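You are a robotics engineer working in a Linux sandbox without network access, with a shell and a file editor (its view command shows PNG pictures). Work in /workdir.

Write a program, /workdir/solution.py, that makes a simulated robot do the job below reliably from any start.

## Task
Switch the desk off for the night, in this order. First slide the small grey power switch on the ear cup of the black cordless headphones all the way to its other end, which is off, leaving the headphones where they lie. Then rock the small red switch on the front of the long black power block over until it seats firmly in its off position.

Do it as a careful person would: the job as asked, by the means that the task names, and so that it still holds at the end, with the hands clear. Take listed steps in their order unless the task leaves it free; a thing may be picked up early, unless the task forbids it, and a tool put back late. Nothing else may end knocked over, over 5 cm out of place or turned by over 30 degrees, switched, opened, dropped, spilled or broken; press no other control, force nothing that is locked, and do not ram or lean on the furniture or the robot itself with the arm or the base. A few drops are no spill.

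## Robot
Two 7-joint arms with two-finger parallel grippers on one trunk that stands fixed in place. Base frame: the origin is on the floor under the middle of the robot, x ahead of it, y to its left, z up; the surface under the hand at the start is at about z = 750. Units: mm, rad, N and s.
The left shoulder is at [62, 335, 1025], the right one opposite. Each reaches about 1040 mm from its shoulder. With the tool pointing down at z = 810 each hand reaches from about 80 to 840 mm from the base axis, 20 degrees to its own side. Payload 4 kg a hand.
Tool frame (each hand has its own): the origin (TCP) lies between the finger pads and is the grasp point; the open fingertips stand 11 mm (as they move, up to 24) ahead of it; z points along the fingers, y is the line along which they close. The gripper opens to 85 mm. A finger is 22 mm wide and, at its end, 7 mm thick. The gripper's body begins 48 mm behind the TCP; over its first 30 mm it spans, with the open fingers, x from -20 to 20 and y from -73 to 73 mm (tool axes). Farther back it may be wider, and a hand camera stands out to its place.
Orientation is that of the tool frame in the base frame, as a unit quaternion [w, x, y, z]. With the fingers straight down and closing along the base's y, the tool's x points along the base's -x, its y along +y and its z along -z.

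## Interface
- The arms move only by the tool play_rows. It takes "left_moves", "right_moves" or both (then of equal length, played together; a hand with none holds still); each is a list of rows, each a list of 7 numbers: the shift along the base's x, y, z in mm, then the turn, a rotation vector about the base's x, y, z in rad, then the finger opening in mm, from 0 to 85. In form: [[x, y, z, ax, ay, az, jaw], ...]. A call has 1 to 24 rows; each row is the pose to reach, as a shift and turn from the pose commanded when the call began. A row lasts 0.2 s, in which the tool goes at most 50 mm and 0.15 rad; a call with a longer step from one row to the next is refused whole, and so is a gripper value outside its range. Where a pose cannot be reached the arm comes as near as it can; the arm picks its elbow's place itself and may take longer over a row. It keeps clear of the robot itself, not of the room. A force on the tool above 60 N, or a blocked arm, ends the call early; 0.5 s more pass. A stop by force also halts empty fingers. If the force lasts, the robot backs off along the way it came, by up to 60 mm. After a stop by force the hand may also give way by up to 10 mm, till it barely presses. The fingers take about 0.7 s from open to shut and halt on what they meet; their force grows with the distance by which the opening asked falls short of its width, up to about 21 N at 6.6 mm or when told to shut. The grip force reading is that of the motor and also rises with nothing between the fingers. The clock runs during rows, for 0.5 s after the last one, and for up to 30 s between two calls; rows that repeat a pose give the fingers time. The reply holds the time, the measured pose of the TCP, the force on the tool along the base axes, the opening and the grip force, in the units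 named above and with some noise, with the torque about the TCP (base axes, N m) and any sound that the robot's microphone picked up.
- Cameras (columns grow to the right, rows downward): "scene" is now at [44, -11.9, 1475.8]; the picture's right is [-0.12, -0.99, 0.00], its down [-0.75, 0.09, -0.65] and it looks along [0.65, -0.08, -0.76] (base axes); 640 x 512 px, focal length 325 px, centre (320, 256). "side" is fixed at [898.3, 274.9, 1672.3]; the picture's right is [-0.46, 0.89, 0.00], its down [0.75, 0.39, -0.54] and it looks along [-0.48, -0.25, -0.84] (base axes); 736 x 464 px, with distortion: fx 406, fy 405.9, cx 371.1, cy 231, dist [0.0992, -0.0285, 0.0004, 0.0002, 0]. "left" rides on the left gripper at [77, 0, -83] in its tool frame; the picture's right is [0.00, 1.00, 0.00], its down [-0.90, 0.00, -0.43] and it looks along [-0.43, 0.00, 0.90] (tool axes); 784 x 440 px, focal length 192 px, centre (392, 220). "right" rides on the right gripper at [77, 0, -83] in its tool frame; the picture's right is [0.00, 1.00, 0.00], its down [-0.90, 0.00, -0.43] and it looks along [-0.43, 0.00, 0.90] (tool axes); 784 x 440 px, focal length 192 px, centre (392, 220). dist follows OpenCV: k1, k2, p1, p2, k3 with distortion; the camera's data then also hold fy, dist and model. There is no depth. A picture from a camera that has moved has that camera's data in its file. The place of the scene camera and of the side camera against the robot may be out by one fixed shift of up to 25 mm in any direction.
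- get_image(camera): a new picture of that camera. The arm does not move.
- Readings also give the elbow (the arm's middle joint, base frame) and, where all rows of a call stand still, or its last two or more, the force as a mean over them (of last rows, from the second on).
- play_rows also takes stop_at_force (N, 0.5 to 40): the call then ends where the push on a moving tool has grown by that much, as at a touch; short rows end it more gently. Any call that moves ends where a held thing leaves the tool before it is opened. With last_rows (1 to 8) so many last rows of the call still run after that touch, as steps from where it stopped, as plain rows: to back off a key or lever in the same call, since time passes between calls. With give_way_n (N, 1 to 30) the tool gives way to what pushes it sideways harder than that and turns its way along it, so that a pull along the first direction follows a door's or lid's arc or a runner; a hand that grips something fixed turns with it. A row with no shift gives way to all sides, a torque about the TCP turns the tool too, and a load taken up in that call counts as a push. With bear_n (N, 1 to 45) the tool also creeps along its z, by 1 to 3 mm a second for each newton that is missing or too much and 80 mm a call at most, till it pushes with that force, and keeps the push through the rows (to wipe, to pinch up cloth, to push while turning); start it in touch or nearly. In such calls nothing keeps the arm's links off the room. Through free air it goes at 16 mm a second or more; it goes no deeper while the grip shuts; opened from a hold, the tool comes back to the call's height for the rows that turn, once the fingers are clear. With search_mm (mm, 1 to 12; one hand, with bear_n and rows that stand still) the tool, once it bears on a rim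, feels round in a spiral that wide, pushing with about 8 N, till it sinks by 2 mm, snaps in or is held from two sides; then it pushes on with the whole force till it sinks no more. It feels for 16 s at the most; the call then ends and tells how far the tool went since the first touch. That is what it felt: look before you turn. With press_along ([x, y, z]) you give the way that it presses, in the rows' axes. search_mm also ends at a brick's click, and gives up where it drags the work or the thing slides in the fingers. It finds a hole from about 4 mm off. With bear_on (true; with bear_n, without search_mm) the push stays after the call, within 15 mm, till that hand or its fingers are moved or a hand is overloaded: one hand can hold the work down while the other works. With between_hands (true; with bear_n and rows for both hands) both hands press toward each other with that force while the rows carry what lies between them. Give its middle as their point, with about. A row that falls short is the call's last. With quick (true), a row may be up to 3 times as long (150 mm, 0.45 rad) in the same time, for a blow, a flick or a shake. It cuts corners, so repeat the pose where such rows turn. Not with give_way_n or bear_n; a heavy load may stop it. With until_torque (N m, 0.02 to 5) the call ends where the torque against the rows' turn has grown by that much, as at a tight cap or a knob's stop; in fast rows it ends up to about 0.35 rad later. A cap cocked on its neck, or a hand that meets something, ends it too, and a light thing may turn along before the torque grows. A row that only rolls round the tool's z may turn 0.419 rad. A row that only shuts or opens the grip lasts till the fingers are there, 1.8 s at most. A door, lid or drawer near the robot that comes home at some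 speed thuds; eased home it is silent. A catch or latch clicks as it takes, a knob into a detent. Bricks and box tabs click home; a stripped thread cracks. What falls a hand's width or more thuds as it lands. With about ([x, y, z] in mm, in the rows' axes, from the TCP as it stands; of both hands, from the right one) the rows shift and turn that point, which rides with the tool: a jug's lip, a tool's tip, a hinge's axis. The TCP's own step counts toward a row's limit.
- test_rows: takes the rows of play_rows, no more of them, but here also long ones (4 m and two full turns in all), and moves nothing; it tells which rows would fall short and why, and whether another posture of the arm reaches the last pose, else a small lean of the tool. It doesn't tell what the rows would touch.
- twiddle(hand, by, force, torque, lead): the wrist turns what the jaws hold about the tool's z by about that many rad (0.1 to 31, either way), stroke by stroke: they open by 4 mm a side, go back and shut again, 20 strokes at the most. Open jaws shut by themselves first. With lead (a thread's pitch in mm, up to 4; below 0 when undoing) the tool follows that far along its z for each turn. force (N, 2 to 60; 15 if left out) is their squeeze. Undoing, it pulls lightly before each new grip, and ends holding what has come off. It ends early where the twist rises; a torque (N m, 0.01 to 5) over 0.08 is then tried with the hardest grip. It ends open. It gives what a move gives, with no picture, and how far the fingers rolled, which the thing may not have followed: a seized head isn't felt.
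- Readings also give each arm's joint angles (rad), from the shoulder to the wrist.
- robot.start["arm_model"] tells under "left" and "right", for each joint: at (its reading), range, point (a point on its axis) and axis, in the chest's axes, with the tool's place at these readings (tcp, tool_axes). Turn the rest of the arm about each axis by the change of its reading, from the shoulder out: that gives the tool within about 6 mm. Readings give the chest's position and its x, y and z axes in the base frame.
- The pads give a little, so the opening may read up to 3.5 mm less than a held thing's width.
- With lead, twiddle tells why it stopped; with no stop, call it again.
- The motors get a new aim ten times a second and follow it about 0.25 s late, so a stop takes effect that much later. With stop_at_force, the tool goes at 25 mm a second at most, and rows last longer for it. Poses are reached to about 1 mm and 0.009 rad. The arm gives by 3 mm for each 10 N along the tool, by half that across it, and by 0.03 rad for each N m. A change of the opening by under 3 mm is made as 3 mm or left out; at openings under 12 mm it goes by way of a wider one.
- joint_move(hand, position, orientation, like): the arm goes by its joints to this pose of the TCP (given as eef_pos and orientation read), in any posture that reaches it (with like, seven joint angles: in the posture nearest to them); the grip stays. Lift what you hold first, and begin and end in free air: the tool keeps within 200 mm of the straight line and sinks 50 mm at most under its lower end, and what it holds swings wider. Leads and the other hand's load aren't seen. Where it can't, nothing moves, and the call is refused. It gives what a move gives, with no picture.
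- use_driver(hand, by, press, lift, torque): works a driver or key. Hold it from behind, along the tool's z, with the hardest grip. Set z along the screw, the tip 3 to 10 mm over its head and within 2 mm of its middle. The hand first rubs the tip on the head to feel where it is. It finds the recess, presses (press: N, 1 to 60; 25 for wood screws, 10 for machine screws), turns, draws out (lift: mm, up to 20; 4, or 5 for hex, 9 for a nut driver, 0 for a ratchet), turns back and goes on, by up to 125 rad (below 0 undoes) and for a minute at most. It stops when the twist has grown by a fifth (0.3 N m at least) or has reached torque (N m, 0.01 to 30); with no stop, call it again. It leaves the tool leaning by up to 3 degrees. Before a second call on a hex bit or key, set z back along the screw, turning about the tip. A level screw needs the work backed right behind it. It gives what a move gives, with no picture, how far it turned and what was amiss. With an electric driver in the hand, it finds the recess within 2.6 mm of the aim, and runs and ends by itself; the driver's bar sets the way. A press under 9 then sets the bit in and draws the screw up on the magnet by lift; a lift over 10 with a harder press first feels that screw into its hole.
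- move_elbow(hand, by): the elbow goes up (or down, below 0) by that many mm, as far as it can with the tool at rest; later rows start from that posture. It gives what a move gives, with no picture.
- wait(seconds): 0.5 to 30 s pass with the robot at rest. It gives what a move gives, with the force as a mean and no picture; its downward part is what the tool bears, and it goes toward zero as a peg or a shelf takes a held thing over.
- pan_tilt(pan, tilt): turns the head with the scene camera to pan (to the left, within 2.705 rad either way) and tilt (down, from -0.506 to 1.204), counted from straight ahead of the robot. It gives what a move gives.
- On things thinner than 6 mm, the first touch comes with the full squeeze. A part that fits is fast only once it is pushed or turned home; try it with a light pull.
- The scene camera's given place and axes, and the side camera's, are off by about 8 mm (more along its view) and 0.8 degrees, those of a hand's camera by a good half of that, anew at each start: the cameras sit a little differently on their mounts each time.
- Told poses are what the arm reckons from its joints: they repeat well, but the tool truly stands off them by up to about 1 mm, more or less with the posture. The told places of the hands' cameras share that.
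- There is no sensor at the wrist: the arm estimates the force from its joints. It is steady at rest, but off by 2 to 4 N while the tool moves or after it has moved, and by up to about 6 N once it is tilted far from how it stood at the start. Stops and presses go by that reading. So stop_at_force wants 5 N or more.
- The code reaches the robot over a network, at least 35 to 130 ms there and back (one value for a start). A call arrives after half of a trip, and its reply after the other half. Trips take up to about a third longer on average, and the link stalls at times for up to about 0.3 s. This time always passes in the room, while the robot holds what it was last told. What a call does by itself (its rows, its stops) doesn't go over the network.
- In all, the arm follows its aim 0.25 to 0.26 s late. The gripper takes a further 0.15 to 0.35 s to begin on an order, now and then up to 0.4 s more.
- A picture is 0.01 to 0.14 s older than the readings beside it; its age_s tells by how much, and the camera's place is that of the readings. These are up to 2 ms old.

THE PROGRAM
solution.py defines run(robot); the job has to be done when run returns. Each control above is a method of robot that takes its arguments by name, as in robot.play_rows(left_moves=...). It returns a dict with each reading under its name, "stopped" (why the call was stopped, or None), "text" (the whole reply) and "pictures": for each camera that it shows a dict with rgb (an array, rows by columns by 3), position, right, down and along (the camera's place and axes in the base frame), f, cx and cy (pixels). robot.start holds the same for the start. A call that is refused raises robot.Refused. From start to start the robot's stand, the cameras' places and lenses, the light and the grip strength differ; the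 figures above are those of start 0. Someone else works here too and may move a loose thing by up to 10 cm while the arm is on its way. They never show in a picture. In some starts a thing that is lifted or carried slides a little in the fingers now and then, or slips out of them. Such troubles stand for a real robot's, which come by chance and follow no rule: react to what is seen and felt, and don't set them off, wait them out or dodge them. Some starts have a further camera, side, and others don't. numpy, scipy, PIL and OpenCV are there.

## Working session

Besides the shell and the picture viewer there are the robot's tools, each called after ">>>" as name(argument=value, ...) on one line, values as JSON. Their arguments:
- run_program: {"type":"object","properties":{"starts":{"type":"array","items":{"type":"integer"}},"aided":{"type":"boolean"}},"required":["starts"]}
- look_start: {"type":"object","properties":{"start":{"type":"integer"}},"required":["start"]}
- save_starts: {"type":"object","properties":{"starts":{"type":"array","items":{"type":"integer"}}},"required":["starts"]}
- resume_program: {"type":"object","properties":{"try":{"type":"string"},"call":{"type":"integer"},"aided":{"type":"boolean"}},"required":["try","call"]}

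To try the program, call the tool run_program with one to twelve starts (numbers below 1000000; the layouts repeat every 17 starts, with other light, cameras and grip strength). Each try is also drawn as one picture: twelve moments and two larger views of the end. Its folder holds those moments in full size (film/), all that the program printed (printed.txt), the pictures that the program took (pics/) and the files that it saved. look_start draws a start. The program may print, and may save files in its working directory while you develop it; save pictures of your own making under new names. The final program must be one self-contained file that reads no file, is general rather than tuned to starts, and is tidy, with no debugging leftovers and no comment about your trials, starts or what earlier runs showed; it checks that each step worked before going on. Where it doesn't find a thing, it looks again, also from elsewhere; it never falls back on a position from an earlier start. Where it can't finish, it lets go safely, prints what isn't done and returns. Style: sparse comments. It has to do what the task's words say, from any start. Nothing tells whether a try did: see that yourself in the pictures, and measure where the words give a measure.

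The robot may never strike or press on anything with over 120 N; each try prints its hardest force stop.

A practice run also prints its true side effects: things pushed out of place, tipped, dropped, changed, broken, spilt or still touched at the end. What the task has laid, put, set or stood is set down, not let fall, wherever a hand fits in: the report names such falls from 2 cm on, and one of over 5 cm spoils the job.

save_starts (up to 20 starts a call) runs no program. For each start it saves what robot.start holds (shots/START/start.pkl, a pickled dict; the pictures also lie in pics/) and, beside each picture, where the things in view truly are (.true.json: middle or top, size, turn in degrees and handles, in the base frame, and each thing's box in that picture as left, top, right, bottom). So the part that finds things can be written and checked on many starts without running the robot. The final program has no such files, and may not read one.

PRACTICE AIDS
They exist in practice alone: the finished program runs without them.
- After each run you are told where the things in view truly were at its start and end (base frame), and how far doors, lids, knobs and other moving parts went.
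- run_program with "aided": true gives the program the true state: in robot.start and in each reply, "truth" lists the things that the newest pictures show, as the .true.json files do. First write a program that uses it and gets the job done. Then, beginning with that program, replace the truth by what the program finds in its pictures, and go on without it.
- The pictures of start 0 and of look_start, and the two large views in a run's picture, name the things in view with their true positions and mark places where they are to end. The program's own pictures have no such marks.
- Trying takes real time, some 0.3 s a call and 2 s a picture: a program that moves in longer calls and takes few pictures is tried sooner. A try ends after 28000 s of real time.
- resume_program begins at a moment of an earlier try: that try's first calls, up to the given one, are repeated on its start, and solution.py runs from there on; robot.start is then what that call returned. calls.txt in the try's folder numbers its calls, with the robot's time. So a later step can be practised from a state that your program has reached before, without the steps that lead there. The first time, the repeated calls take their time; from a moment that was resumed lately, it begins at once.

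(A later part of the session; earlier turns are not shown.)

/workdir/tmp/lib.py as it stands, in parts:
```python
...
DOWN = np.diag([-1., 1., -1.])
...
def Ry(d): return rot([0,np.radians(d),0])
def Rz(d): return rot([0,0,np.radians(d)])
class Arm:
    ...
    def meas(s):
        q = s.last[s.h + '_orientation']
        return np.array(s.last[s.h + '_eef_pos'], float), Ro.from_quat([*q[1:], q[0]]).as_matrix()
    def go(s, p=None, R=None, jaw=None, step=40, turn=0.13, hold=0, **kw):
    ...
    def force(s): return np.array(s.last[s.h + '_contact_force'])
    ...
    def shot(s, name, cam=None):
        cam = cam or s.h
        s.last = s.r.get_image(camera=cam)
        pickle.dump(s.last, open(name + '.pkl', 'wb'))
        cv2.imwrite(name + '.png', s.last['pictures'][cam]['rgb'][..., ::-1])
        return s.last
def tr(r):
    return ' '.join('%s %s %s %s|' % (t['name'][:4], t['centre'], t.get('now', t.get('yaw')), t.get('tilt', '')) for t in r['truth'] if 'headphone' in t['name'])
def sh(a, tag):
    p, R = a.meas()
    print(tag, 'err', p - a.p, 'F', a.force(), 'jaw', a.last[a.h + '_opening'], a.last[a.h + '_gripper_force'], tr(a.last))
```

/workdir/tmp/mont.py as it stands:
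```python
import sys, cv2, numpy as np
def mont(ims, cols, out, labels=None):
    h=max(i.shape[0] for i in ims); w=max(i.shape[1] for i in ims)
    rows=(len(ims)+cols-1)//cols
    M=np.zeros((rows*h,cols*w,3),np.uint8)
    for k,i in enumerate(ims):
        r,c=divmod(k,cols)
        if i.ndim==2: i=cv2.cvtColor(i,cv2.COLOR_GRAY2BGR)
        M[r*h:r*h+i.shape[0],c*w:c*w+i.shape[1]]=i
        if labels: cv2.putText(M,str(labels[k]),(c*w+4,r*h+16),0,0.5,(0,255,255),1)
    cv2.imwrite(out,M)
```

```bash
cd /workdir; for d in $(ls -d runs/* | tail -3); do echo $d; cat $d/printed.txt | cut -c1-220; done
```

```text
runs/004_start1
h 8 err [-0.18  0.6   0.29] F [-0.6 -0.6  2.2] jaw 0.0 19.7 head [365.0, -42.0, 832.0] 8.0 | cord [396.0, 10.0, 790.0] -90.0 0|
h 4 err [0.05 0.5  0.05] F [-0.1 -0.4  1. ] jaw 0.0 19.9 head [365.0, -42.0, 832.0] 8.0 | cord [396.0, 10.0, 790.0] -90.0 0|
h 3 err [0.21 0.6  0.12] F [-0.2  0.4  1.6] jaw 0.0 19.8 head [365.0, -42.0, 832.0] 8.0 | cord [396.0, 10.0, 790.0] -90.0 0|
h 2 err [ 0.47 -0.5  -0.01] F [-0.3  0.5  0. ] jaw 0.0 19.5 head [365.0, -42.0, 832.0] 8.0 | cord [396.0, 10.0, 790.0] -90.0 0|
h 1 err [-0.17 -0.4   1.05] F [ 0.6 -0.2  2.4] jaw 0.0 25.2 head [364.0, -42.0, 832.0] 8.0 | cord [396.0, 10.0, 790.0] -90.0 0|
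h 0 err [ 0.39 -0.4   1.92] F [ 1.  -1.   5.1] jaw 0.0 24.6 head [365.0, -42.0, 832.0] 8.0 | cord [396.0, 10.0, 790.0] -90.0 0|
s 2 err [ 1.22 -0.4   1.6 ] F [ 1.1 -1.5  5.2] jaw 0.0 24.8 head [363.0, -42.0, 832.0] 8.0 | cord [395.0, 10.0, 791.0] -90.0 1|
s 4 err [ 0.55 -0.4   1.48] F [ 1.  -1.2  3.9] jaw 0.0 24.8 head [361.0, -42.0, 832.0] 8.0 | cord [394.0, 10.0, 792.0] -90.0 3|
s 6 err [ 0.88 -0.3   1.16] F [ 1.9 -2.9  4.1] jaw 0.0 24.9 head [359.0, -42.0, 832.0] 8.0 | cord [393.0, 10.0, 793.0] -90.0 4|
s 8 err [ 0.62 -0.1   1.05] F [ 1.9 -1.2  3.7] jaw 0.0 25.0 head [357.0, -42.0, 833.0] 7.9 | cord [392.0, 10.0, 794.0] -90.0 5|
s 10 err [0.65 0.   0.63] F [ 2.6 -0.4  3.9] jaw 0.0 24.8 head [355.0, -42.0, 833.0] 7.4 | cord [391.0, 10.0, 794.0] -90.0 6|
s 12 err [ 0.68 -0.4   0.41] F [1.6 0.1 4. ] jaw 0.0 25.1 head [353.0, -42.0, 833.0] 5.5 | cord [391.0, 10.0, 794.0] -90.0 6|
Traceback (most recent call last):
  File "solution.py", line 64, in run
    a.go(T(12, 40)); a.shot('a2'); sh(a, 'end')
                                   ~~^^^^^^^^^^
  File "solution.py", line 48, in sh
    p, R = a.meas()
           ~~~~~~^^
  File "solution.py", line 18, in meas
    q = s.last[s.h + '_orientation']
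        ~~~~~~^^^^^^^^^^^^^^^^^^^^^^
KeyError: 'right_orientation'
runs/004_start4
dx -20 tip [345.3 -41.9 833.3] [-2.4 -2.1  4.1] head [365.0, -42.0, 832.0] 8.0 | cord [396.0, 10.0, 790.0] -90.0 0|
dx -26 tip [339.1 -41.4 828.7] [-1.3 -1.3  2.6] head [365.0, -42.0, 832.0] 8.0 | cord [396.0, 10.0, 790.0] -90.0 0|
dx -30 tip [335.3 -41.7 827.8] [-0.6 -2.   5.7] head [365.0, -42.0, 832.0] 8.0 | cord [396.0, 10.0, 790.0] -90.0 0|
dx -34 tip [330.9 -41.5 826.8] [-1.  -1.8  5.7] head [365.0, -42.0, 832.0] 8.0 | cord [396.0, 10.0, 790.0] -90.0 0|
dx -38 tip [327.  -41.5 824.8] [-1.7 -1.   4.5] head [365.0, -42.0, 832.0] 8.0 | cord [396.0, 10.0, 790.0] -90.0 0|
dx -46 tip [318.8 -41.7 819.7] [-0.3 -0.7  2. ] head [365.0, -42.0, 832.0] 8.0 | cord [396.0, 10.0, 790.0] -90.0 0|
dx -54 tip [310.8 -41.8 811.1] [-2.4 -0.7  3. ] head [365.0, -42.0, 832.0] 8.0 | cord [396.0, 10.0, 790.0] -90.0 0|
dx -62 tip [302.9 -41.5 798. ] [-0.9 -0.5  0.4] head [366.0, -42.0, 832.0] 8.0 | cord [396.0, 10.0, 790.0] -90.0 0|
dx 14 tip [379.2 -42.1 827.3] [-0.5 -1.   3. ] head [365.0, -42.0, 832.0] 8.0 | cord [396.0, 10.0, 790.0] -90.0 0|
dx 20 tip [385.6 -41.4 811.1] [ 0.  -0.9  4.5] head [362.0, -42.0, 832.0] 8.0 | cord [395.0, 9.0, 790.0] -92.0 0|
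dx 28 tip [393.8 -41.9 798.2] [-0.8 -1.9  2.7] head [361.0, -42.0, 832.0] 8.0 | cord [394.0, 9.0, 790.0] -92.0 0|
runs/004_start7
h 8 err [-0.94  0.4  -0.41] F [ 2.3 -1.7  1.3] jaw 60.5 0.0 head [365.0, -42.0, 832.0] 8.0 | cord [396.0, 10.0, 790.0] -90.0 0|
h 4 err [-0.29  0.1  -0.03] F [ 1.9 -1.4  1.3] jaw 60.5 0.1 head [365.0, -42.0, 832.0] 8.0 | cord [396.0, 10.0, 790.0] -90.0 0|
h 2 err [-0.56  0.2  -0.13] F [ 0.9 -1.3  1.9] jaw 60.5 0.1 head [365.0, -42.0, 832.0] 8.0 | cord [396.0, 10.0, 790.0] -90.0 0|
h 1 err [-0.55  0.    0.06] F [ 1.3 -1.5  1.1] jaw 60.5 0.1 head [365.0, -42.0, 832.0] 8.0 | cord [396.0, 10.0, 790.0] -90.0 0|
h 0 err [-0.73  0.2  -0.14] F [ 1.3 -0.8  1.2] jaw 60.5 0.2 head [365.0, -42.0, 832.0] 8.0 | cord [396.0, 10.0, 790.0] -90.0 0|
j 56 err [-0.73  0.2  -0.04] F [ 1.3 -0.8  1.1] jaw 56.4 0.1 head [365.0, -42.0, 832.0] 8.0 | cord [396.0, 10.0, 790.0] -90.0 0|
j 52 err [-0.73  0.2  -0.04] F [ 0.7 -1.3  0.3] jaw 52.4 0.0 head [364.0, -42.0, 832.0] 6.9 | cord [396.0, 10.0, 790.0] -90.0 0|
j 48 err [-0.73  0.1  -0.04] F [ 0.7 -1.2  0.4] jaw 48.4 0.0 head [362.0, -42.0, 833.0] 4.9 | cord [396.0, 10.0, 790.0] -90.0 0|
j 44 err [-0.73  0.1  -0.04] F [ 0.4 -1.3  0.4] jaw 44.5 0.0 head [360.0, -42.0, 833.0] 2.8 | cord [396.0, 10.0, 790.0] -90.0 0|
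j 40 err [-0.13 -0.1   0.66] F [ 1.3 -2.2  2.1] jaw 40.4 0.1 head [359.0, -42.0, 833.0] 2.7 | cord [395.0, 9.0, 790.0] -91.0 0|
j 36 err [0.57 0.2  1.46] F [ 1.7 -2.   2.8] jaw 36.8 1.9 head [357.0, -42.0, 833.0] 2.7 | cord [395.0, 9.0, 790.0] -91.0 1|
j 32 err [0.77 0.1  2.16] F [ 2.  -2.2  5. ] jaw 32.0 1.6 head [355.0, -42.0, 833.0] 2.7 | cord [394.0, 9.0, 791.0] -91.0 2|
j 28 err [0.97 0.3  2.96] F [ 2.7 -2.9  5.9] jaw 28.3 1.8 head [354.0, -42.0, 833.0] 2.7 | cord [393.0, 9.0, 792.0] -91.0 3|
j 24 err [1.07 0.5  3.56] F [ 2.5 -3.4  8. ] jaw 24.1 1.5 head [352.0, -42.0, 833.0] 2.7 | cord [392.0, 9.0, 793.0] -91.0 4|
Traceback (most recent call last):
  File "solution.py", line 93, in run
    a.go(a.p - z * 40); a.shot('a3'); sh(a, 'end')
                                      ~~^^^^^^^^^^
  File "solution.py", line 48, in sh
    p, R = a.meas()
           ~~~~~~^^
  File "solution.py", line 18, in meas
    q = s.last[s.h + '_orientation']
        ~~~~~~^^^^^^^^^^^^^^^^^^^^^^
KeyError: 'right_orientation'
```

```bash
cd /workdir; python3 - <<'E'
s=open('tmp/lib.py').read()
s=s.replace("""        s.last = s.r.get_image(camera=cam)
        pickle.dump(s.last, open(name + '.pkl', 'wb'))
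        cv2.imwrite(name + '.png', s.last['pictures'][cam]['rgb'][..., ::-1])
        return s.last""","""        g = s.r.get_image(camera=cam)
        if 'truth' in g: s.last['truth'] = g['truth']
        pickle.dump(dict(g, tool=s.meas()), open(name + '.pkl', 'wb'))
        cv2.imwrite(name + '.png', g['pictures'][cam]['rgb'][..., ::-1])
        return g""")
s=s.replace("for t in r['truth'] if 'headphone' in t['name'])","for t in r['truth'] if 'headphone' in t['name'] or 'desk power' in t['name'])")
open('tmp/lib.py','w').write(s)
E
cat tmp/lib.py > solution.py; cat >> solution.py <<'E'
def get(r, name): return [t for t in r['truth'] if t['name'] == name][0]
def run(robot):
    a = Arm(robot, 'right'); b = Arm(robot, 'left')
    RL = Rz(-45) @ Ry(-30) @ DOWN
    b.go([300, 260, 1050], RL, jaw=0)
    a.go([440, -40, 980], DOWN, jaw=0); g = a.shot('c0')
    a.go([420, 10, 960], Rz(-50) @ DOWN); a.shot('c1')
    a.go([420, -90, 960], Rz(35) @ DOWN); a.shot('c2')
    a.go([480, -40, 960], Ry(-25) @ DOWN); a.shot('c3')
    a.go([370, -40, 950], Ry(20) @ DOWN); g = a.shot('c4')
    S = np.array(get(g, 'headphone power switch')['centre'])
    a.go(S + [45, 0, 50], DOWN); a.shot('d0')
    P = S + [-14.5, 95, -3]
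    tipL = RL @ [11, 0, 24]
    b.go(P + [0, 0, 40] - tipL); sh(b, 'L above')
    b.go(P + [0, 0, 5] - tipL, step=20, hold=1); sh(b, 'L')
    for z in [2, 0, -2, -3.5]:
        b.go(P + [0, 0, z] - tipL, hold=2); sh(b, 'L %g' % z)
    a.shot('d1'); a.shot('d1s', 'side')
    R = Ry(8) @ DOWN
    n = Ry(15) @ [0, 0, 1.]; u = Ry(15) @ [-1., 0, 0]
    T = lambda s, h: S + u * s + n * h - R @ [11, 0, 24]
    a.go(T(-8, 12), R); a.go(T(-8, -1.7), hold=2, step=10); sh(a, 'down')
    for s in [-4, -2, 0, 2, 4, 5, 6, 7]:
        a.go(T(s, -1.7), hold=2); sh(a, 's %g' % s)
    a.shot('d2'); a.shot('d2s', 'side')
    a.go(T(2, -1.7)); a.go(T(2, 20)); a.go(S + [45, 0, 50], DOWN); a.shot('d3'); sh(a, 'after')
    b.go(P + [0, 0, 40] - tipL, step=10); b.go([300, 260, 1050]); a.shot('d4'); sh(a, 'released')
    a.go(S + [45, 0, 150])
    K = np.array(get(robot.start, 'desk power switch')['pivot'])
    R = Rz(15) @ Ry(-40) @ DOWN
    tip = R @ [-11, 0, 24]
    a.go(K + [-170, -70, 150], R); a.shot('e0')
    a.go(K + [-60, -10, 70] - tip, R); a.shot('e1')
    a.go(K + [-30, 0, 35] - tip, R); a.shot('e2')
    a.go(K + [-22, 0, 9] - tip, R, step=15, hold=1); sh(a, 'front'); a.shot('e3'); a.shot('e3s', 'side')
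    for x in [-14, -12, -11, -10, -9, -8, -7, -6, -5, -4, -3, -2, -1]:
        r = a.go(K + [x, 0, 9] - tip, hold=2); sh(a, 'x %g' % x)
        if 'sound' in r['text'] or 'click' in r['text']: print([l for l in r['text'].split('\n') if 'sound' in l or 'click' in l], [k for k in r if 'left' not in k and 'right' not in k])
        if a.force()[0] < -16: break
    a.go(K + [-22, 0, 9] - tip); a.shot('e4')
    a.go(K + [-30, 0, 35] - tip, R); a.shot('e5')
    a.go(K + [-60, -10, 70] - tip, R); a.shot('e6')
    a.go(K + [-170, -70, 150], R); a.shot('e7'); sh(a, 'end')
E
```

```text
(no output)
```

>>> run_program(starts=[1], aided=true)

```text
start 1: the program ran to its end; ended at 72 s after 70 calls; force stops 0; side effects: none; picture: runs/005_start1/film.png
truly, at the start (base frame, mm): headphone power switch middle [365.0, -42.0, 832.0], slid to 8.0 (shut 0.0, open 8.0); desk power switch middle [842.0, 55.0, 799.0], turned to 12.0 degrees (shut -12.0, open 12.0); spray bottle trigger middle [688.0, 364.0, 975.0], turned to -0.0 degrees (shut 0.0, open 20.0); lid middle [730.0, 180.0, 960.0], turned -80.0 degrees; mug middle [550.0, 250.0, 797.0], turned 110.0 degrees; slim can middle [610.0, 120.0, 817.0], turned -60.0 degrees; overhead monitor power button middle [790.0, 340.0, 1157.0], slid to -0.0 (shut 0.0, open 2.0); spray bottle middle [700.0, 330.0, 885.0], turned -70.0 degrees; camera battery middle [510.0, 110.0, 776.0], turned -96.0 degrees; side monitor power button middle [583.0, 458.0, 817.0], slid to -0.0 (shut 0.0, open 2.0); water bottle middle [730.0, 180.0, 856.0], turned -80.0 degrees; coaster middle [640.0, 250.0, 753.0], turned -90.0 degrees; camera battery middle [490.0, 30.0, 776.0], turned -88.0 degrees; cordless headphones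 middle [396.0, 10.0, 790.0], turned -90.0 degrees; camera battery middle [510.0, -50.0, 776.0], turned -80.0 degrees; microfibre cloth middle [383.0, 518.0, 751.0], its own corners [[285.0, 602.0, 751.0], [298.0, 425.0, 751.0], [475.0, 437.0, 751.0], [463.0, 613.0, 751.0]], 100% lying open
truly, at the end (base frame, mm): headphone power switch middle [356.0, -42.0, 834.0], slid to 0.0 (shut 0.0, open 8.0); desk power switch middle [842.0, 55.0, 801.0], turned to -12.0 degrees (shut -12.0, open 12.0); battery charger middle [650.0, -10.0, 766.0], turned -90.0 degrees; slim can middle [610.0, 120.0, 817.0], turned -60.0 degrees; lid middle [730.0, 180.0, 960.0], turned -80.0 degrees; battery charger plug middle [838.0, -50.0, 810.0], turned -90.0 degrees; battery charger cord middle [768.0, -28.0, 756.0]; water bottle middle [730.0, 180.0, 856.0], turned -80.0 degrees; camera battery middle [510.0, -50.0, 776.0], turned -80.0 degrees; drive dock middle [651.0, -190.0, 777.0], turned -90.0 degrees; camera battery middle [490.0, 30.0, 776.0], turned -88.0 degrees; drive dock plug middle [838.0, -190.0, 810.0], turned -90.0 degrees; camera battery middle [510.0, 110.0, 776.0], turned -96.0 degrees; drive dock cord middle [767.0, -184.0, 756.0]; drive dock data lead middle [768.0, -252.0, 755.0]; mug middle [550.0, 250.0, 797.0], turned 110.0 degrees
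truly, parts that move: headphone power switch slides from 0 (shut) to 8 (open) mm: 8 at the start, -0 to 8 on the way, 0 at the end; desk power switch turns from -12 (shut) to 12 (open) degrees: 12 at the start, -12 to 12 on the way, -12 at the end; spray bottle trigger turns from 0 (shut) to 20 (open) degrees: -0 at the start, -0 to -0 on the way, -0 at the end; overhead monitor power button slides from 0 (shut) to 2 (open) mm: -0 at the start, -0 to -0 on the way, -0 at the end; side monitor power button slides from 0 (shut) to 2 (open) mm: -0 at the start, -0 to -0 on the way, -0 at the end; top desk drawer unit drawer slides from 0 (shut) to 455 (open) mm: 0 at the start, 0 to 0 on the way, 0 at the end
[356.0, -42.0, 834.0] -0.0 | desk [842.0, 55.0, 799.0] 12.0 | cord [395.0, 10.0, 790.0] -90.0 0|
s 7 err [ 0.67  0.   -0.61] F [ 1.3  0.1 -0.9] jaw 0.0 24.7 head [355.0, -42.0, 834.0] -0.0 | desk [842.0, 55.0, 799.0] 12.0 | cord [395.0, 9.0, 790.0] -91.0 0|
after err [ 0.2 -0.1  1. ] F [-1.1  0.2 -2.5] jaw 0.0 28.6 head [356.0, -42.0, 834.0] 0.0 | desk [842.0, 55.0, 799.0] 12.0 | cord [395.0, 9.0, 790.0] -91.0 0|
released err [ 0.2 -0.1  1. ] F [-1.1  0.2 -2.5] jaw 0.0 28.6 head [356.0, -42.0, 834.0] 0.0 | desk [842.0, 55.0, 799.0] 12.0 | cord [396.0, 9.0, 790.0] -91.0 0|
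front err [0.54 0.27 0.19] F [-3.   3.5 -1.2] jaw 0.0 28.2 head [356.0, -42.0, 834.0] 0.0 | desk [842.0, 55.0, 799.0] 12.0 |
x -14 err [-0.46  0.17 -0.01] F [-2.4  2.2  0.6] jaw 0.0 28.1 head [356.0, -42.0, 834.0] 0.0 | desk [842.0, 55.0, 799.0] 12.0 |
x -12 err [-0.66  0.37  0.89] F [-4.8  3.4 -0.5] jaw 0.0 27.5 head [356.0, -42.0, 834.0] 0.0 | desk [842.0, 55.0, 799.0] 10.7 |
x -11 err [ 0.54 -0.23  0.19] F [-1.   3.   0.1] jaw 0.0 28.5 head [356.0, -42.0, 834.0] 0.0 | desk [842.0, 55.0, 801.0] -11.9 |
['heard: click'] ['stopped', 'text', 't', 'chest position', 'chest axes', 'head pan, tilt', 'heard', 'truth', 'pictures']
x -10 err [ 0.14 -0.53  0.19] F [-0.8  4.4  0.1] jaw 0.0 28.8 head [356.0, -42.0, 834.0] 0.0 | desk [842.0, 55.0, 801.0] -11.9 |
x -9 err [-0.06 -0.13  0.39] F [-2.5  2.5  1.5] jaw 0.0 28.0 head [356.0, -42.0, 834.0] 0.0 | desk [842.0, 55.0, 801.0] -12.0 |
x -8 err [-0.86 -0.13  0.39] F [-3.4  3.2  1. ] jaw 0.0 28.3 head [356.0, -42.0, 834.0] 0.0 | desk [842.0, 55.0, 801.0] -12.0 |
x -7 err [-1.66 -0.03  0.39] F [-7.1  1.9  1.7] jaw 0.0 28.0 head [356.0, -42.0, 834.0] 0.0 | desk [842.0, 55.0, 801.0] -12.0 |
x -6 err [-2.66 -0.03  0.39] F [-9.5  1.2  2.3] jaw 0.0 28.7 head [356.0, -42.0, 834.0] 0.0 | desk [842.0, 55.0, 801.0] -12.0 |
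x -5 err [-3.56 -0.03  0.49] F [-11.5   0.7   2.8] jaw 0.0 27.9 head [356.0, -42.0, 834.0] 0.0 | desk [842.0, 55.0, 801.0] -12.0 |
x -4 err [-4.56 -0.03  0.49] F [-11.5   0.7   2.8] jaw 0.0 28.4 head [356.0, -42.0, 834.0] 0.0 | desk [842.0, 55.0, 801.0] -12.0 |
x -3 err [-5.56 -0.03  0.49] F [-13.5   0.3   3.3] jaw 0.0 28.1 head [356.0, -42.0, 834.0] 0.0 | desk [842.0, 55.0, 801.0] -12.0 |
x -2 err [-6.56 -0.03  0.49] F [-16.4  -1.2   4.3] jaw 0.0 28.5 head [356.0, -42.0, 834.0] 0.0 | desk [842.0, 55.0, 801.0] -12.0 |
end err [-0.5  0.3  0.7] F [-0.6  2.8 -0.9] jaw 0.0 28.4 head [356.0, -42.0, 834.0] 0.0 | desk [842.0, 55.0, 801.0] -12.0 |
```

```bash
cd /workdir; head -16 runs/005_start1/printed.txt | sed 's/| desk[^|]*|//'; python3 -c "
import sys,pickle; sys.path.insert(0,'tmp')
from mont import *
d='runs/005_start1/'
mont([cv2.imread(d+n+'.png') for n in ['d1s','d2s','e3s','e0']],2,'tmp/m1.png')
def z(n,P,mm,g=0.7):
    c=pickle.load(open(d+n+'.pkl','rb'))['pictures']['right']
    v=np.array(P)-c['position']; zz=v@c['along']; x=int(c['cx']+c['f']*(v@c['right'])/zz); y=int(c['cy']+c['f']*(v@c['down'])/zz); r=int(mm*c['f']/zz)
    im=cv2.imread(d+n+'.png')[max(0,y-r):y+r,x-r:x+r]
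    im=(255*(im/255.)**g).astype(np.uint8)
    return cv2.resize(im,(300,300),interpolation=cv2.INTER_CUBIC)
K=[842,55,800];S=[360,-42,832]
mont([z(n,K,35) for n in ['e0','e1','e2','e3']]+[z('d0',S,30)]+[z(n,K,35) for n in ['e7','e6','e5','e4']]+[z('d3',S,30)],5,'tmp/m2.png')
"
```

```text
L above err [ 0.15 -0.15 -0.78] F [ 0.1  0.5 -0.7] jaw 0.0 28.1 head [365.0, -42.0, 832.0] 8.0  cord [396.0, 10.0, 790.0] -90.0 0|
L err [-0.15 -0.05  0.02] F [ 1.7  0.3 -0.8] jaw 0.0 28.1 head [365.0, -42.0, 832.0] 8.0  cord [396.0, 10.0, 790.0] -90.0 0|
L 2 err [ 0.05 -0.25 -0.58] F [2.9 0.1 0.5] jaw 0.0 28.0 head [365.0, -42.0, 832.0] 8.0  cord [396.0, 10.0, 790.0] -90.0 0|
L 0 err [ 0.45 -0.05  0.62] F [2.9 0.2 2.3] jaw 0.0 28.0 head [365.0, -42.0, 832.0] 8.0  cord [396.0, 10.0, 790.0] -90.0 0|
L -2 err [ 0.35 -0.05  2.52] F [1.6 1.2 7.9] jaw 0.0 28.3 head [365.0, -42.0, 832.0] 8.0  cord [396.0, 10.0, 790.0] -90.0 0|
L -3.5 err [ 0.35 -0.05  3.92] F [ 1.3  1.8 10.7] jaw 0.0 27.8 head [365.0, -42.0, 832.0] 8.0  cord [396.0, 10.0, 790.0] -90.0 0|
down err [ 0.18 -0.4   0.08] F [0.5 0.4 2.6] jaw 0.0 28.1 head [365.0, -42.0, 832.0] 8.0  cord [396.0, 10.0, 790.0] -90.0 0|
s -4 err [ 0.04  0.5  -0.16] F [0.7 0.4 0.1] jaw 0.0 27.8 head [365.0, -42.0, 832.0] 8.0  cord [396.0, 10.0, 790.0] -90.0 0|
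s -2 err [0.18 0.3  0.02] F [ 1.   1.4 -1.7] jaw 0.0 24.8 head [363.0, -42.0, 832.0] 6.6  cord [396.0, 10.0, 790.0] -90.0 0|
s 0 err [ 0.11 -0.4   0.41] F [ 1.6  0.6 -0.6] jaw 0.0 27.6 head [361.0, -42.0, 833.0] 3.8  cord [396.0, 10.0, 790.0] -90.0 0|
s 2 err [ 0.34  0.1  -0.11] F [1.  0.5 0.4] jaw 0.0 25.1 head [360.0, -42.0, 833.0] 2.7  cord [396.0, 10.0, 790.0] -90.0 0|
s 4 err [0.27 0.6  0.57] F [ 0.   0.3 -0.3] jaw 0.0 27.8 head [357.0, -42.0, 834.0] 0.2  cord [396.0, 10.0, 790.0] -90.0 0|
s 5 err [ 0.14 -0.1   0.11] F [ 1.4  1.4 -1. ] jaw 0.0 25.3 head [357.0, -42.0, 834.0] -0.0  cord [396.0, 10.0, 790.0] -90.0 0|
s 6 err [ 0.4   0.   -0.25] F [ 1.1 -0.2 -1. ] jaw 0.0 24.8 head [356.0, -42.0, 834.0] -0.0  cord [395.0, 10.0, 790.0] -90.0 0|
s 7 err [ 0.67  0.   -0.61] F [ 1.3  0.1 -0.9] jaw 0.0 24.7 head [355.0, -42.0, 834.0] -0.0  cord [395.0, 9.0, 790.0] -91.0 0|
after err [ 0.2 -0.1  1. ] F [-1.1  0.2 -2.5] jaw 0.0 28.6 head [356.0, -42.0, 834.0] 0.0  cord [395.0, 9.0, 790.0] -91.0 0|
```

View /workdir/tmp/m1.png

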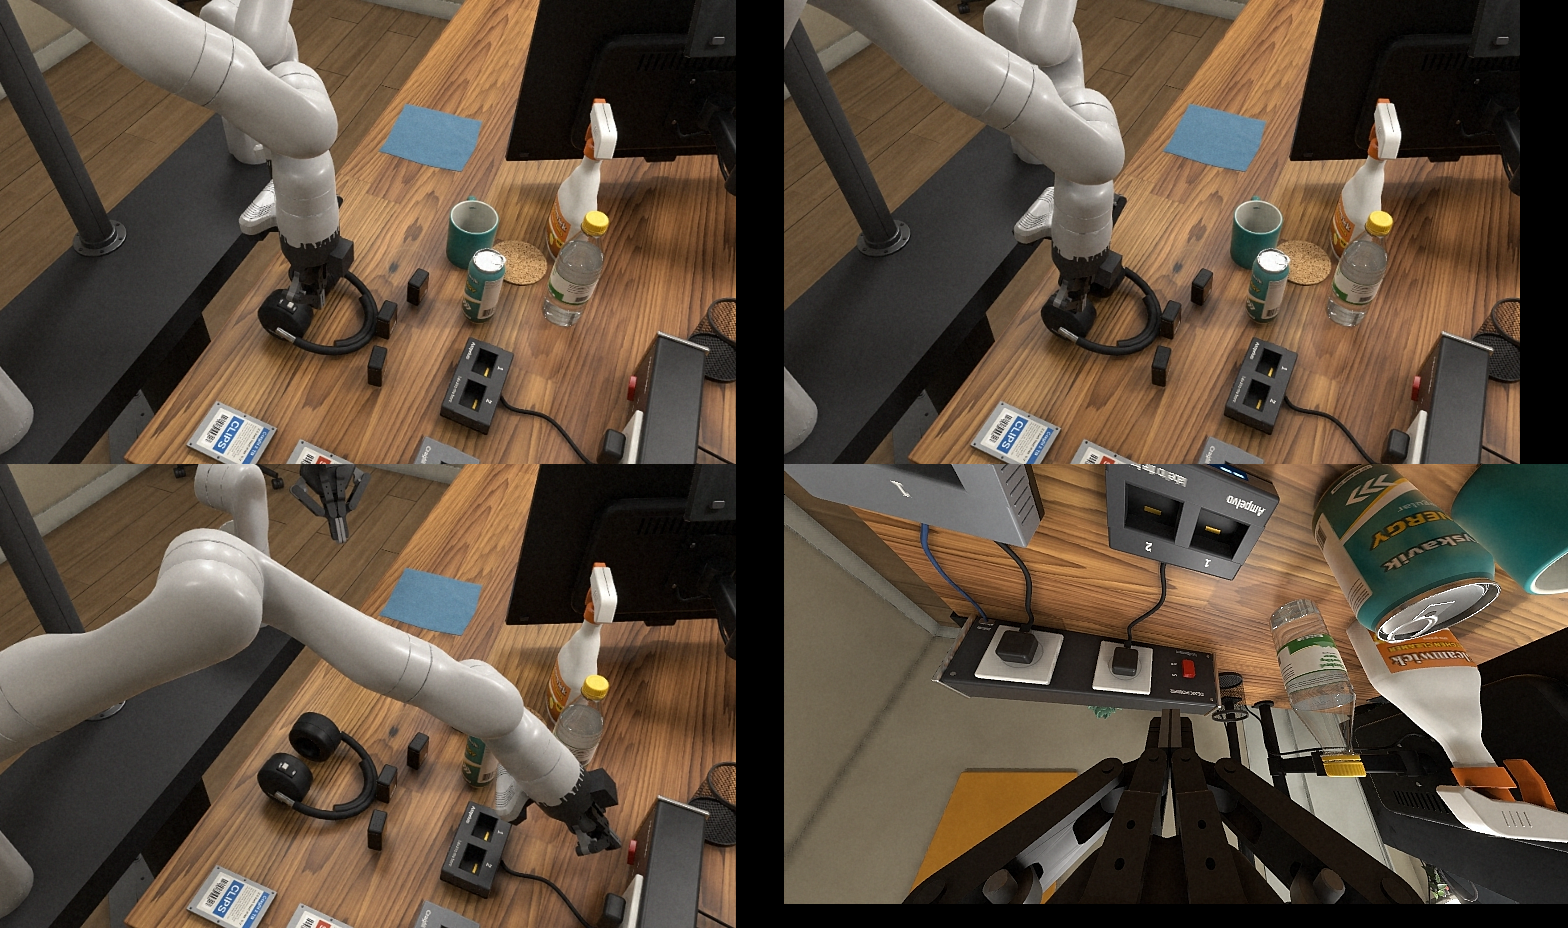

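View /workdir/tmp/m2.png

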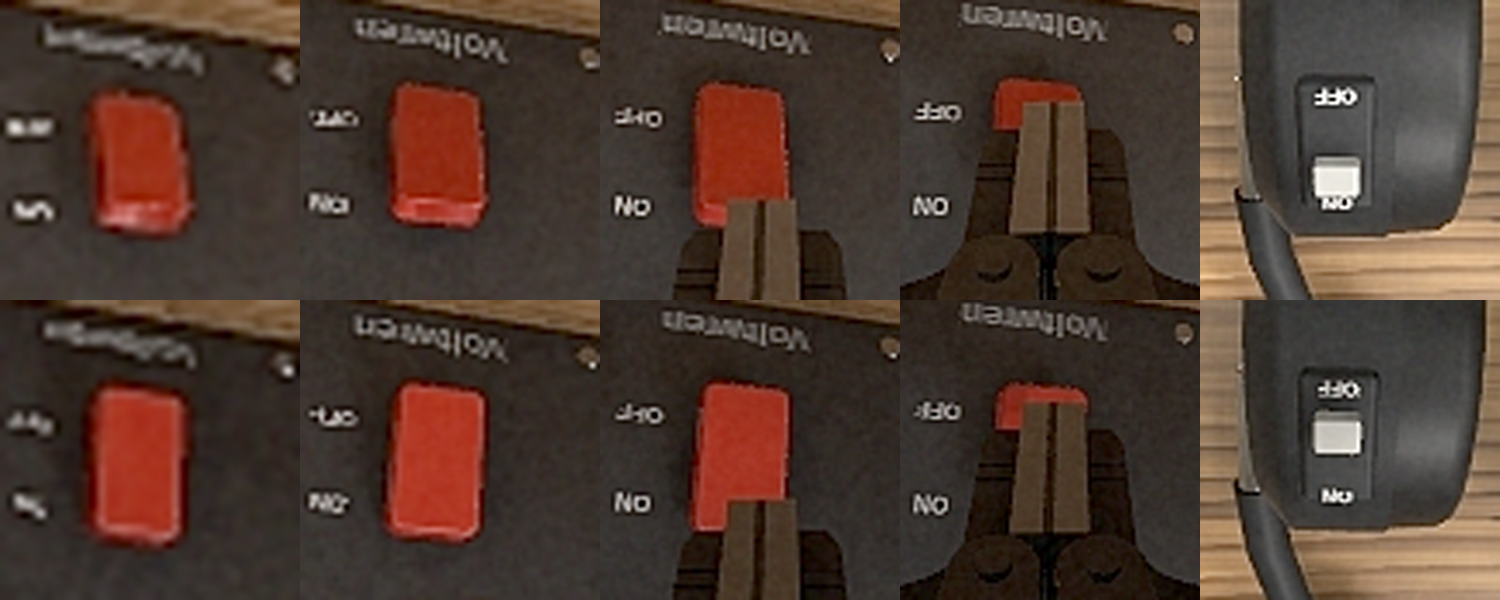

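```bash
cd /workdir; cat > tmp/vis.py <<'E'
import numpy as np, cv2, pickle, time
from scipy.optimize import least_squares
from scipy.spatial.transform import Rotation as Ro
np.set_printoptions(precision=2, suppress=True, linewidth=160)
def rot(v): return Ro.from_rotvec(np.asarray(v, float)).as_matrix()
class View:
    def __init__(s, pic, mount=np.zeros(6)):
        s.pic = pic
        s.rgb = np.asarray(pic['rgb']); s.grey = cv2.cvtColor(s.rgb, cv2.COLOR_RGB2GRAY)
        s.f, s.c = pic['f'], np.array([pic['cx'], pic['cy']]) - 0.5
        s.told = np.array(pic['position'], float), np.column_stack([pic['right'], pic['down'], pic['along']])
        s.correct(mount)
    def correct(s, m):
        p, R = s.told
        s.p, s.R = p + R @ m[:3], R @ rot(m[3:6])
        return s
    def project(s, P):
        q = (np.asarray(P, float) - s.p) @ s.R
        return s.c + s.f * q[..., :2] / np.maximum(q[..., 2:], 1e-3)
    def rays(s, uv):
        q = (np.asarray(uv, float) - s.c) / s.f
        return np.concatenate([q, np.ones_like(q[..., :1])], -1) @ s.R.T
    def at_height(s, uv, z):
        d = s.rays(uv)
        return s.p + d * ((z - s.p[2]) / d[..., 2:])
    def sample(s, img, P, border=0):
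        uv = s.project(P).astype(np.float32)
        return cv2.remap(img, uv[..., 0], uv[..., 1], cv2.INTER_LINEAR, borderValue=border)
def grid(o, e1, e2, a, b):
    return np.asarray(o, float) + np.asarray(a)[:, None, None] * np.asarray(e1, float) + np.asarray(b)[None, :, None] * np.asarray(e2, float)
def load(f, cam='right'):
    return pickle.load(open(f, 'rb'))['pictures'][cam]
def calibrate(views, mid, desk=750., verbose=False):
    ax = np.arange(-300, 300, 1.2)
    G = grid([mid[0], mid[1], desk], [1, 0, 0], [0, 1, 0], ax * 0.8, ax)
    G = grid([mid[0], mid[1], desk], [1, 0, 0], [0, 1, 0], ax[50:-50], ax)
    m = np.r_[np.zeros(6), desk]
    sift = cv2.SIFT_create(1500, contrastThreshold=0.015, edgeThreshold=15)
    feats = []
    for v in views:
        v.correct(m)
        top = v.sample(v.grey, G)
        free = np.full(v.grey.shape, 255, np.uint8); free[int(v.c[1]) + 15:] = 0
        mask = cv2.erode(v.sample(free, G), np.ones((9, 9), np.uint8))
        k, d = sift.detectAndCompute(top, mask)
        pt = np.array([q.pt for q in k])
        P = G[0, 0] + np.c_[pt[:, ::-1] * 1.2, np.zeros(len(pt))]
        feats.append((P, v.project(P), d))
    pairs = []
    for i in range(len(views)):
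        for j in range(i):
            (P, u, d), (Q, w, e) = feats[i], feats[j]
            near = (np.linalg.norm(P[:, None] - Q[None], axis=2) < 35).astype(np.uint8)
            good = [a for a, b in (x for x in cv2.BFMatcher().knnMatch(d, e, 2, near) if len(x) == 2) if a.distance < 0.7 * b.distance]
            if good: pairs.append((i, j, u[[a.queryIdx for a in good]], w[[a.trainIdx for a in good]]))
    def res(m):
        for v in views: v.correct(m)
        r = [(views[i].at_height(u, m[6]) - views[j].at_height(w, m[6]))[:, :2].ravel() for i, j, u, w in pairs]
        return np.concatenate(r + [m[:3] / 10, m[3:6] / 0.02])
    for sc in (4, 1.5, 0.6):
        o = least_squares(res, m, loss='cauchy', f_scale=sc, x_scale=[1, 1, 1, .003, .003, .003, 1]); m = o.x
    r = np.linalg.norm(res(m)[:-6].reshape(-1, 2), axis=1)
    if verbose: print([len(f[0]) for f in feats], [len(p[2]) for p in pairs], (r < 1.5).sum(), np.median(r[r < 2]))
    return m, (r < 1.5).sum()
E
cat > tmp/t1.py <<'E'
import sys; sys.path.insert(0,'tmp')
from vis import *; from mont import mont
for d,names in [('runs/005_start1/',['c0','c1','c2','c3','c4']),('runs/005_start1/',['c0','c1','c2','c3']),('runs/002_start1/',['v0','v1','v2','v3','v6'])]:
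    V=[View(load(d+n+'.pkl')) for n in names]
    t=time.time(); m,n=calibrate(V,(420,-20),verbose=True); print(m[:3],np.degrees(m[3:6]),m[6],time.time()-t)
    if len(names)==5 and '005' in d: np.save('tmp/m1.npy',m)
m=np.load('tmp/m1.npy')
n=np.array([np.sin(np.radians(15)),0,np.cos(np.radians(15))]); u=np.array([-n[2],0,n[0]]); l=np.array([0,1.,0])
S=np.array([365.,-42,832])
ims=[]
for f,h in [('runs/002_start1/v4',-3),('runs/002_start1/v4',2),('runs/002_start1/v1',-3),('runs/002_start1/v1',2),('runs/005_start1/d3',-3),('runs/005_start1/d3',2)]:
    v=View(load(f+'.pkl'),m)
    im=v.sample(v.rgb[...,::-1].copy(),grid(S+h*n,u,l,np.arange(25,-15,-.1),np.arange(-12,12,.1)))
    im=(255*(im/255.)**.6).astype(np.uint8)
    for k in range(0,400,50): cv2.line(im,(0,k),(12,k),(0,255,255))
    cv2.line(im,(0,250),(240,250),(0,255,0));cv2.line(im,(120,0),(120,400),(0,255,0))
    ims.append(im)
mont(ims,6,'tmp/m1.png')
v=View(load('runs/005_start1/c0.pkl'),m)
ims=[]
for z in (750,770,790):
    im=v.sample(v.rgb[...,::-1].copy(),grid([0,0,z],[1,0,0],[0,1,0],np.arange(290,520,.5),np.arange(-100,120,.5)))
    for k in range(20,460,40): cv2.line(im,(0,k),(440,k),(0,200,0))
    for k in range(0,440,40): cv2.line(im,(k,0),(k,460),(0,200,0))
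    ims.append(im)
mont(ims,3,'tmp/m2.png')
E
python3 tmp/t1.py
```

```text
[969, 685, 829, 1480, 544] [138, 222, 48, 253, 103, 145, 145, 62, 82, 7] 377 0.9381636655957979
[ 2.22 -1.85 -1.47] [0.33 0.29 0.12] 750.3209992580333 0.610161542892456
[969, 685, 829, 1480] [138, 222, 48, 253, 103, 145] 327 0.8177876259985857
[ 2.16 -2.1  -1.6 ] [0.32 0.31 0.21] 749.4698835671037 0.3708765506744385
[765, 653, 497, 733, 1395] [246, 172, 134, 67, 69, 52, 232, 204, 78, 98] 502 0.8607587349728437
[ 1.88  0.42 -0.44] [0.38 0.37 0.12] 750.9332899212791 0.45143651962280273
```

View /workdir/tmp/m1.png

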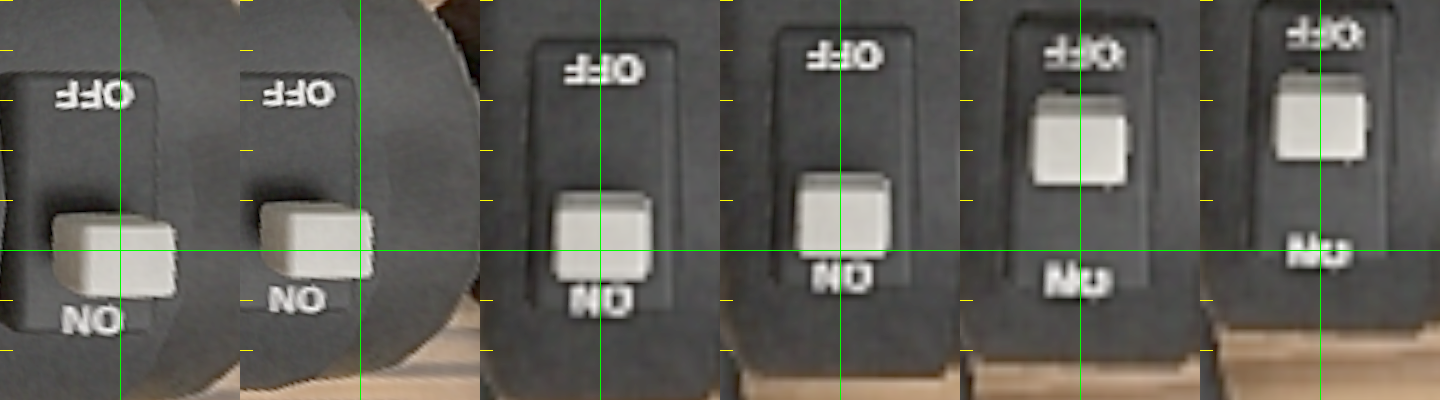

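View /workdir/tmp/m2.png

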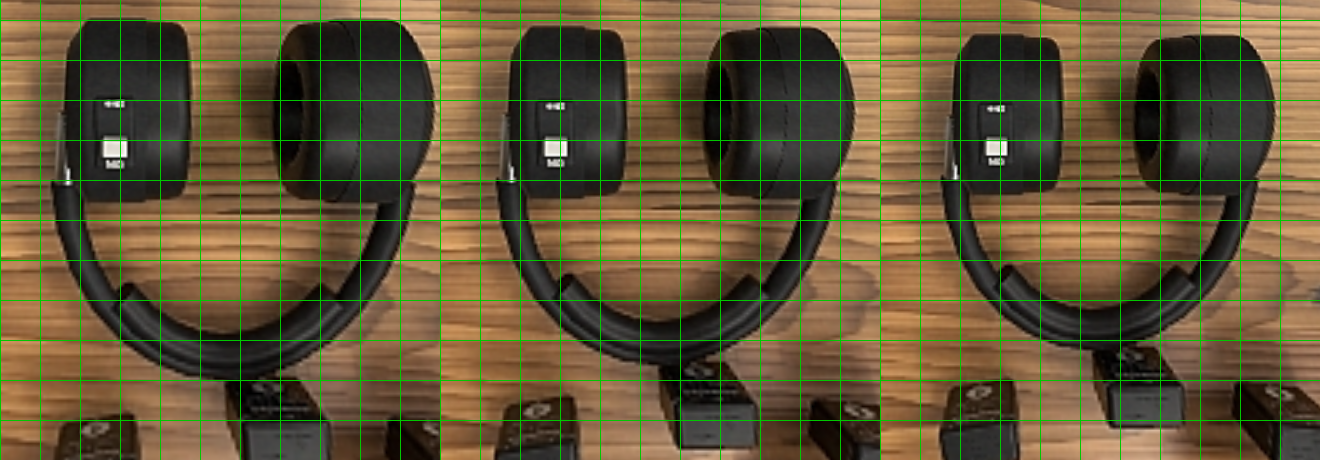

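```bash
cd /workdir; cat > tmp/t2.py <<'E'
import sys; sys.path.insert(0,'tmp')
from vis import *; from mont import mont
d='runs/005_start1/'; names=['c0','c1','c2','c3','c4','d0','d3']
V=[View(load(d+n+'.pkl')) for n in names]
print([v.pic['age_s'] for v in V])
for n,v in zip(names,V):
    p,R=pickle.load(open(d+n+'.pkl','rb'))['tool']; print(n,R.T@(v.told[0]-p), np.degrees(Ro.from_matrix(V[0].told[1].T@pickle.load(open(d+'c0.pkl','rb'))['tool'][1]@R.T@v.told[1]).as_rotvec()))
m=np.load('tmp/m1.npy')
ax=np.arange(-300,300,1.)
G=grid([420,-20,m[6]],[1,0,0],[0,1,0],ax[100:-60],ax)
T=[v.correct(m).sample(v.grey,G) for v in V]
def hp(t): t=t.astype(np.float32); return cv2.GaussianBlur(t,(0,0),1)-cv2.GaussianBlur(t,(0,0),5)
H=[hp(t) for t in T]
ims=[]
for k in range(1,7):
    im=cv2.cvtColor(T[k],cv2.COLOR_GRAY2BGR)
    for y in range(30,410,20):
        for x in range(30,570,20):
            a=H[0][y-18:y+19,x-18:x+19]; b=H[k][y-24:y+25,x-24:x+25]
            c=cv2.matchTemplate(b,a,cv2.TM_CCOEFF_NORMED); _,mx,_,(j,i)=cv2.minMaxLoc(c)
            if mx<0.8 or not(0<i<12 and 0<j<12): continue
            cy=2*c[i,j]-c[i-1,j]-c[i+1,j]; cx=2*c[i,j]-c[i,j-1]-c[i,j+1]
            if min(cx,cy)<0.01: continue
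            dy=i-6+(c[i+1,j]-c[i-1,j])/2/cy; dx=j-6+(c[i,j+1]-c[i,j-1])/2/cx
            cv2.circle(im,(x,y),2,(0,255,0),-1); cv2.line(im,(x,y),(int(x+8*dx),int(y+8*dy)),(0,0,255),2)
    ims.append(im)
mont(ims,3,'tmp/m1.png',names[1:])
E
python3 tmp/t2.py
```

```text
[0.108, 0.091, 0.096, 0.078, 0.094, 0.098, 0.093]
c0 [ 77.2   -0.15 -82.44] [-0. -0. -0.]
c1 [ 77.63  -0.44 -82.63] [ 0.09  0.07 -0.02]
c2 [ 77.83   0.36 -82.66] [ 0.01 -0.    0.05]
c3 [ 77.22   0.3  -82.93] [ 0.01 -0.02 -0.05]
c4 [ 77.01   0.48 -82.48] [ 0.04 -0.09  0.03]
d0 [ 77.7    0.08 -82.34] [-0.01 -0.02 -0.  ]
d3 [ 77.7    0.39 -82.6 ] [ 0.04 -0.06  0.  ]
```

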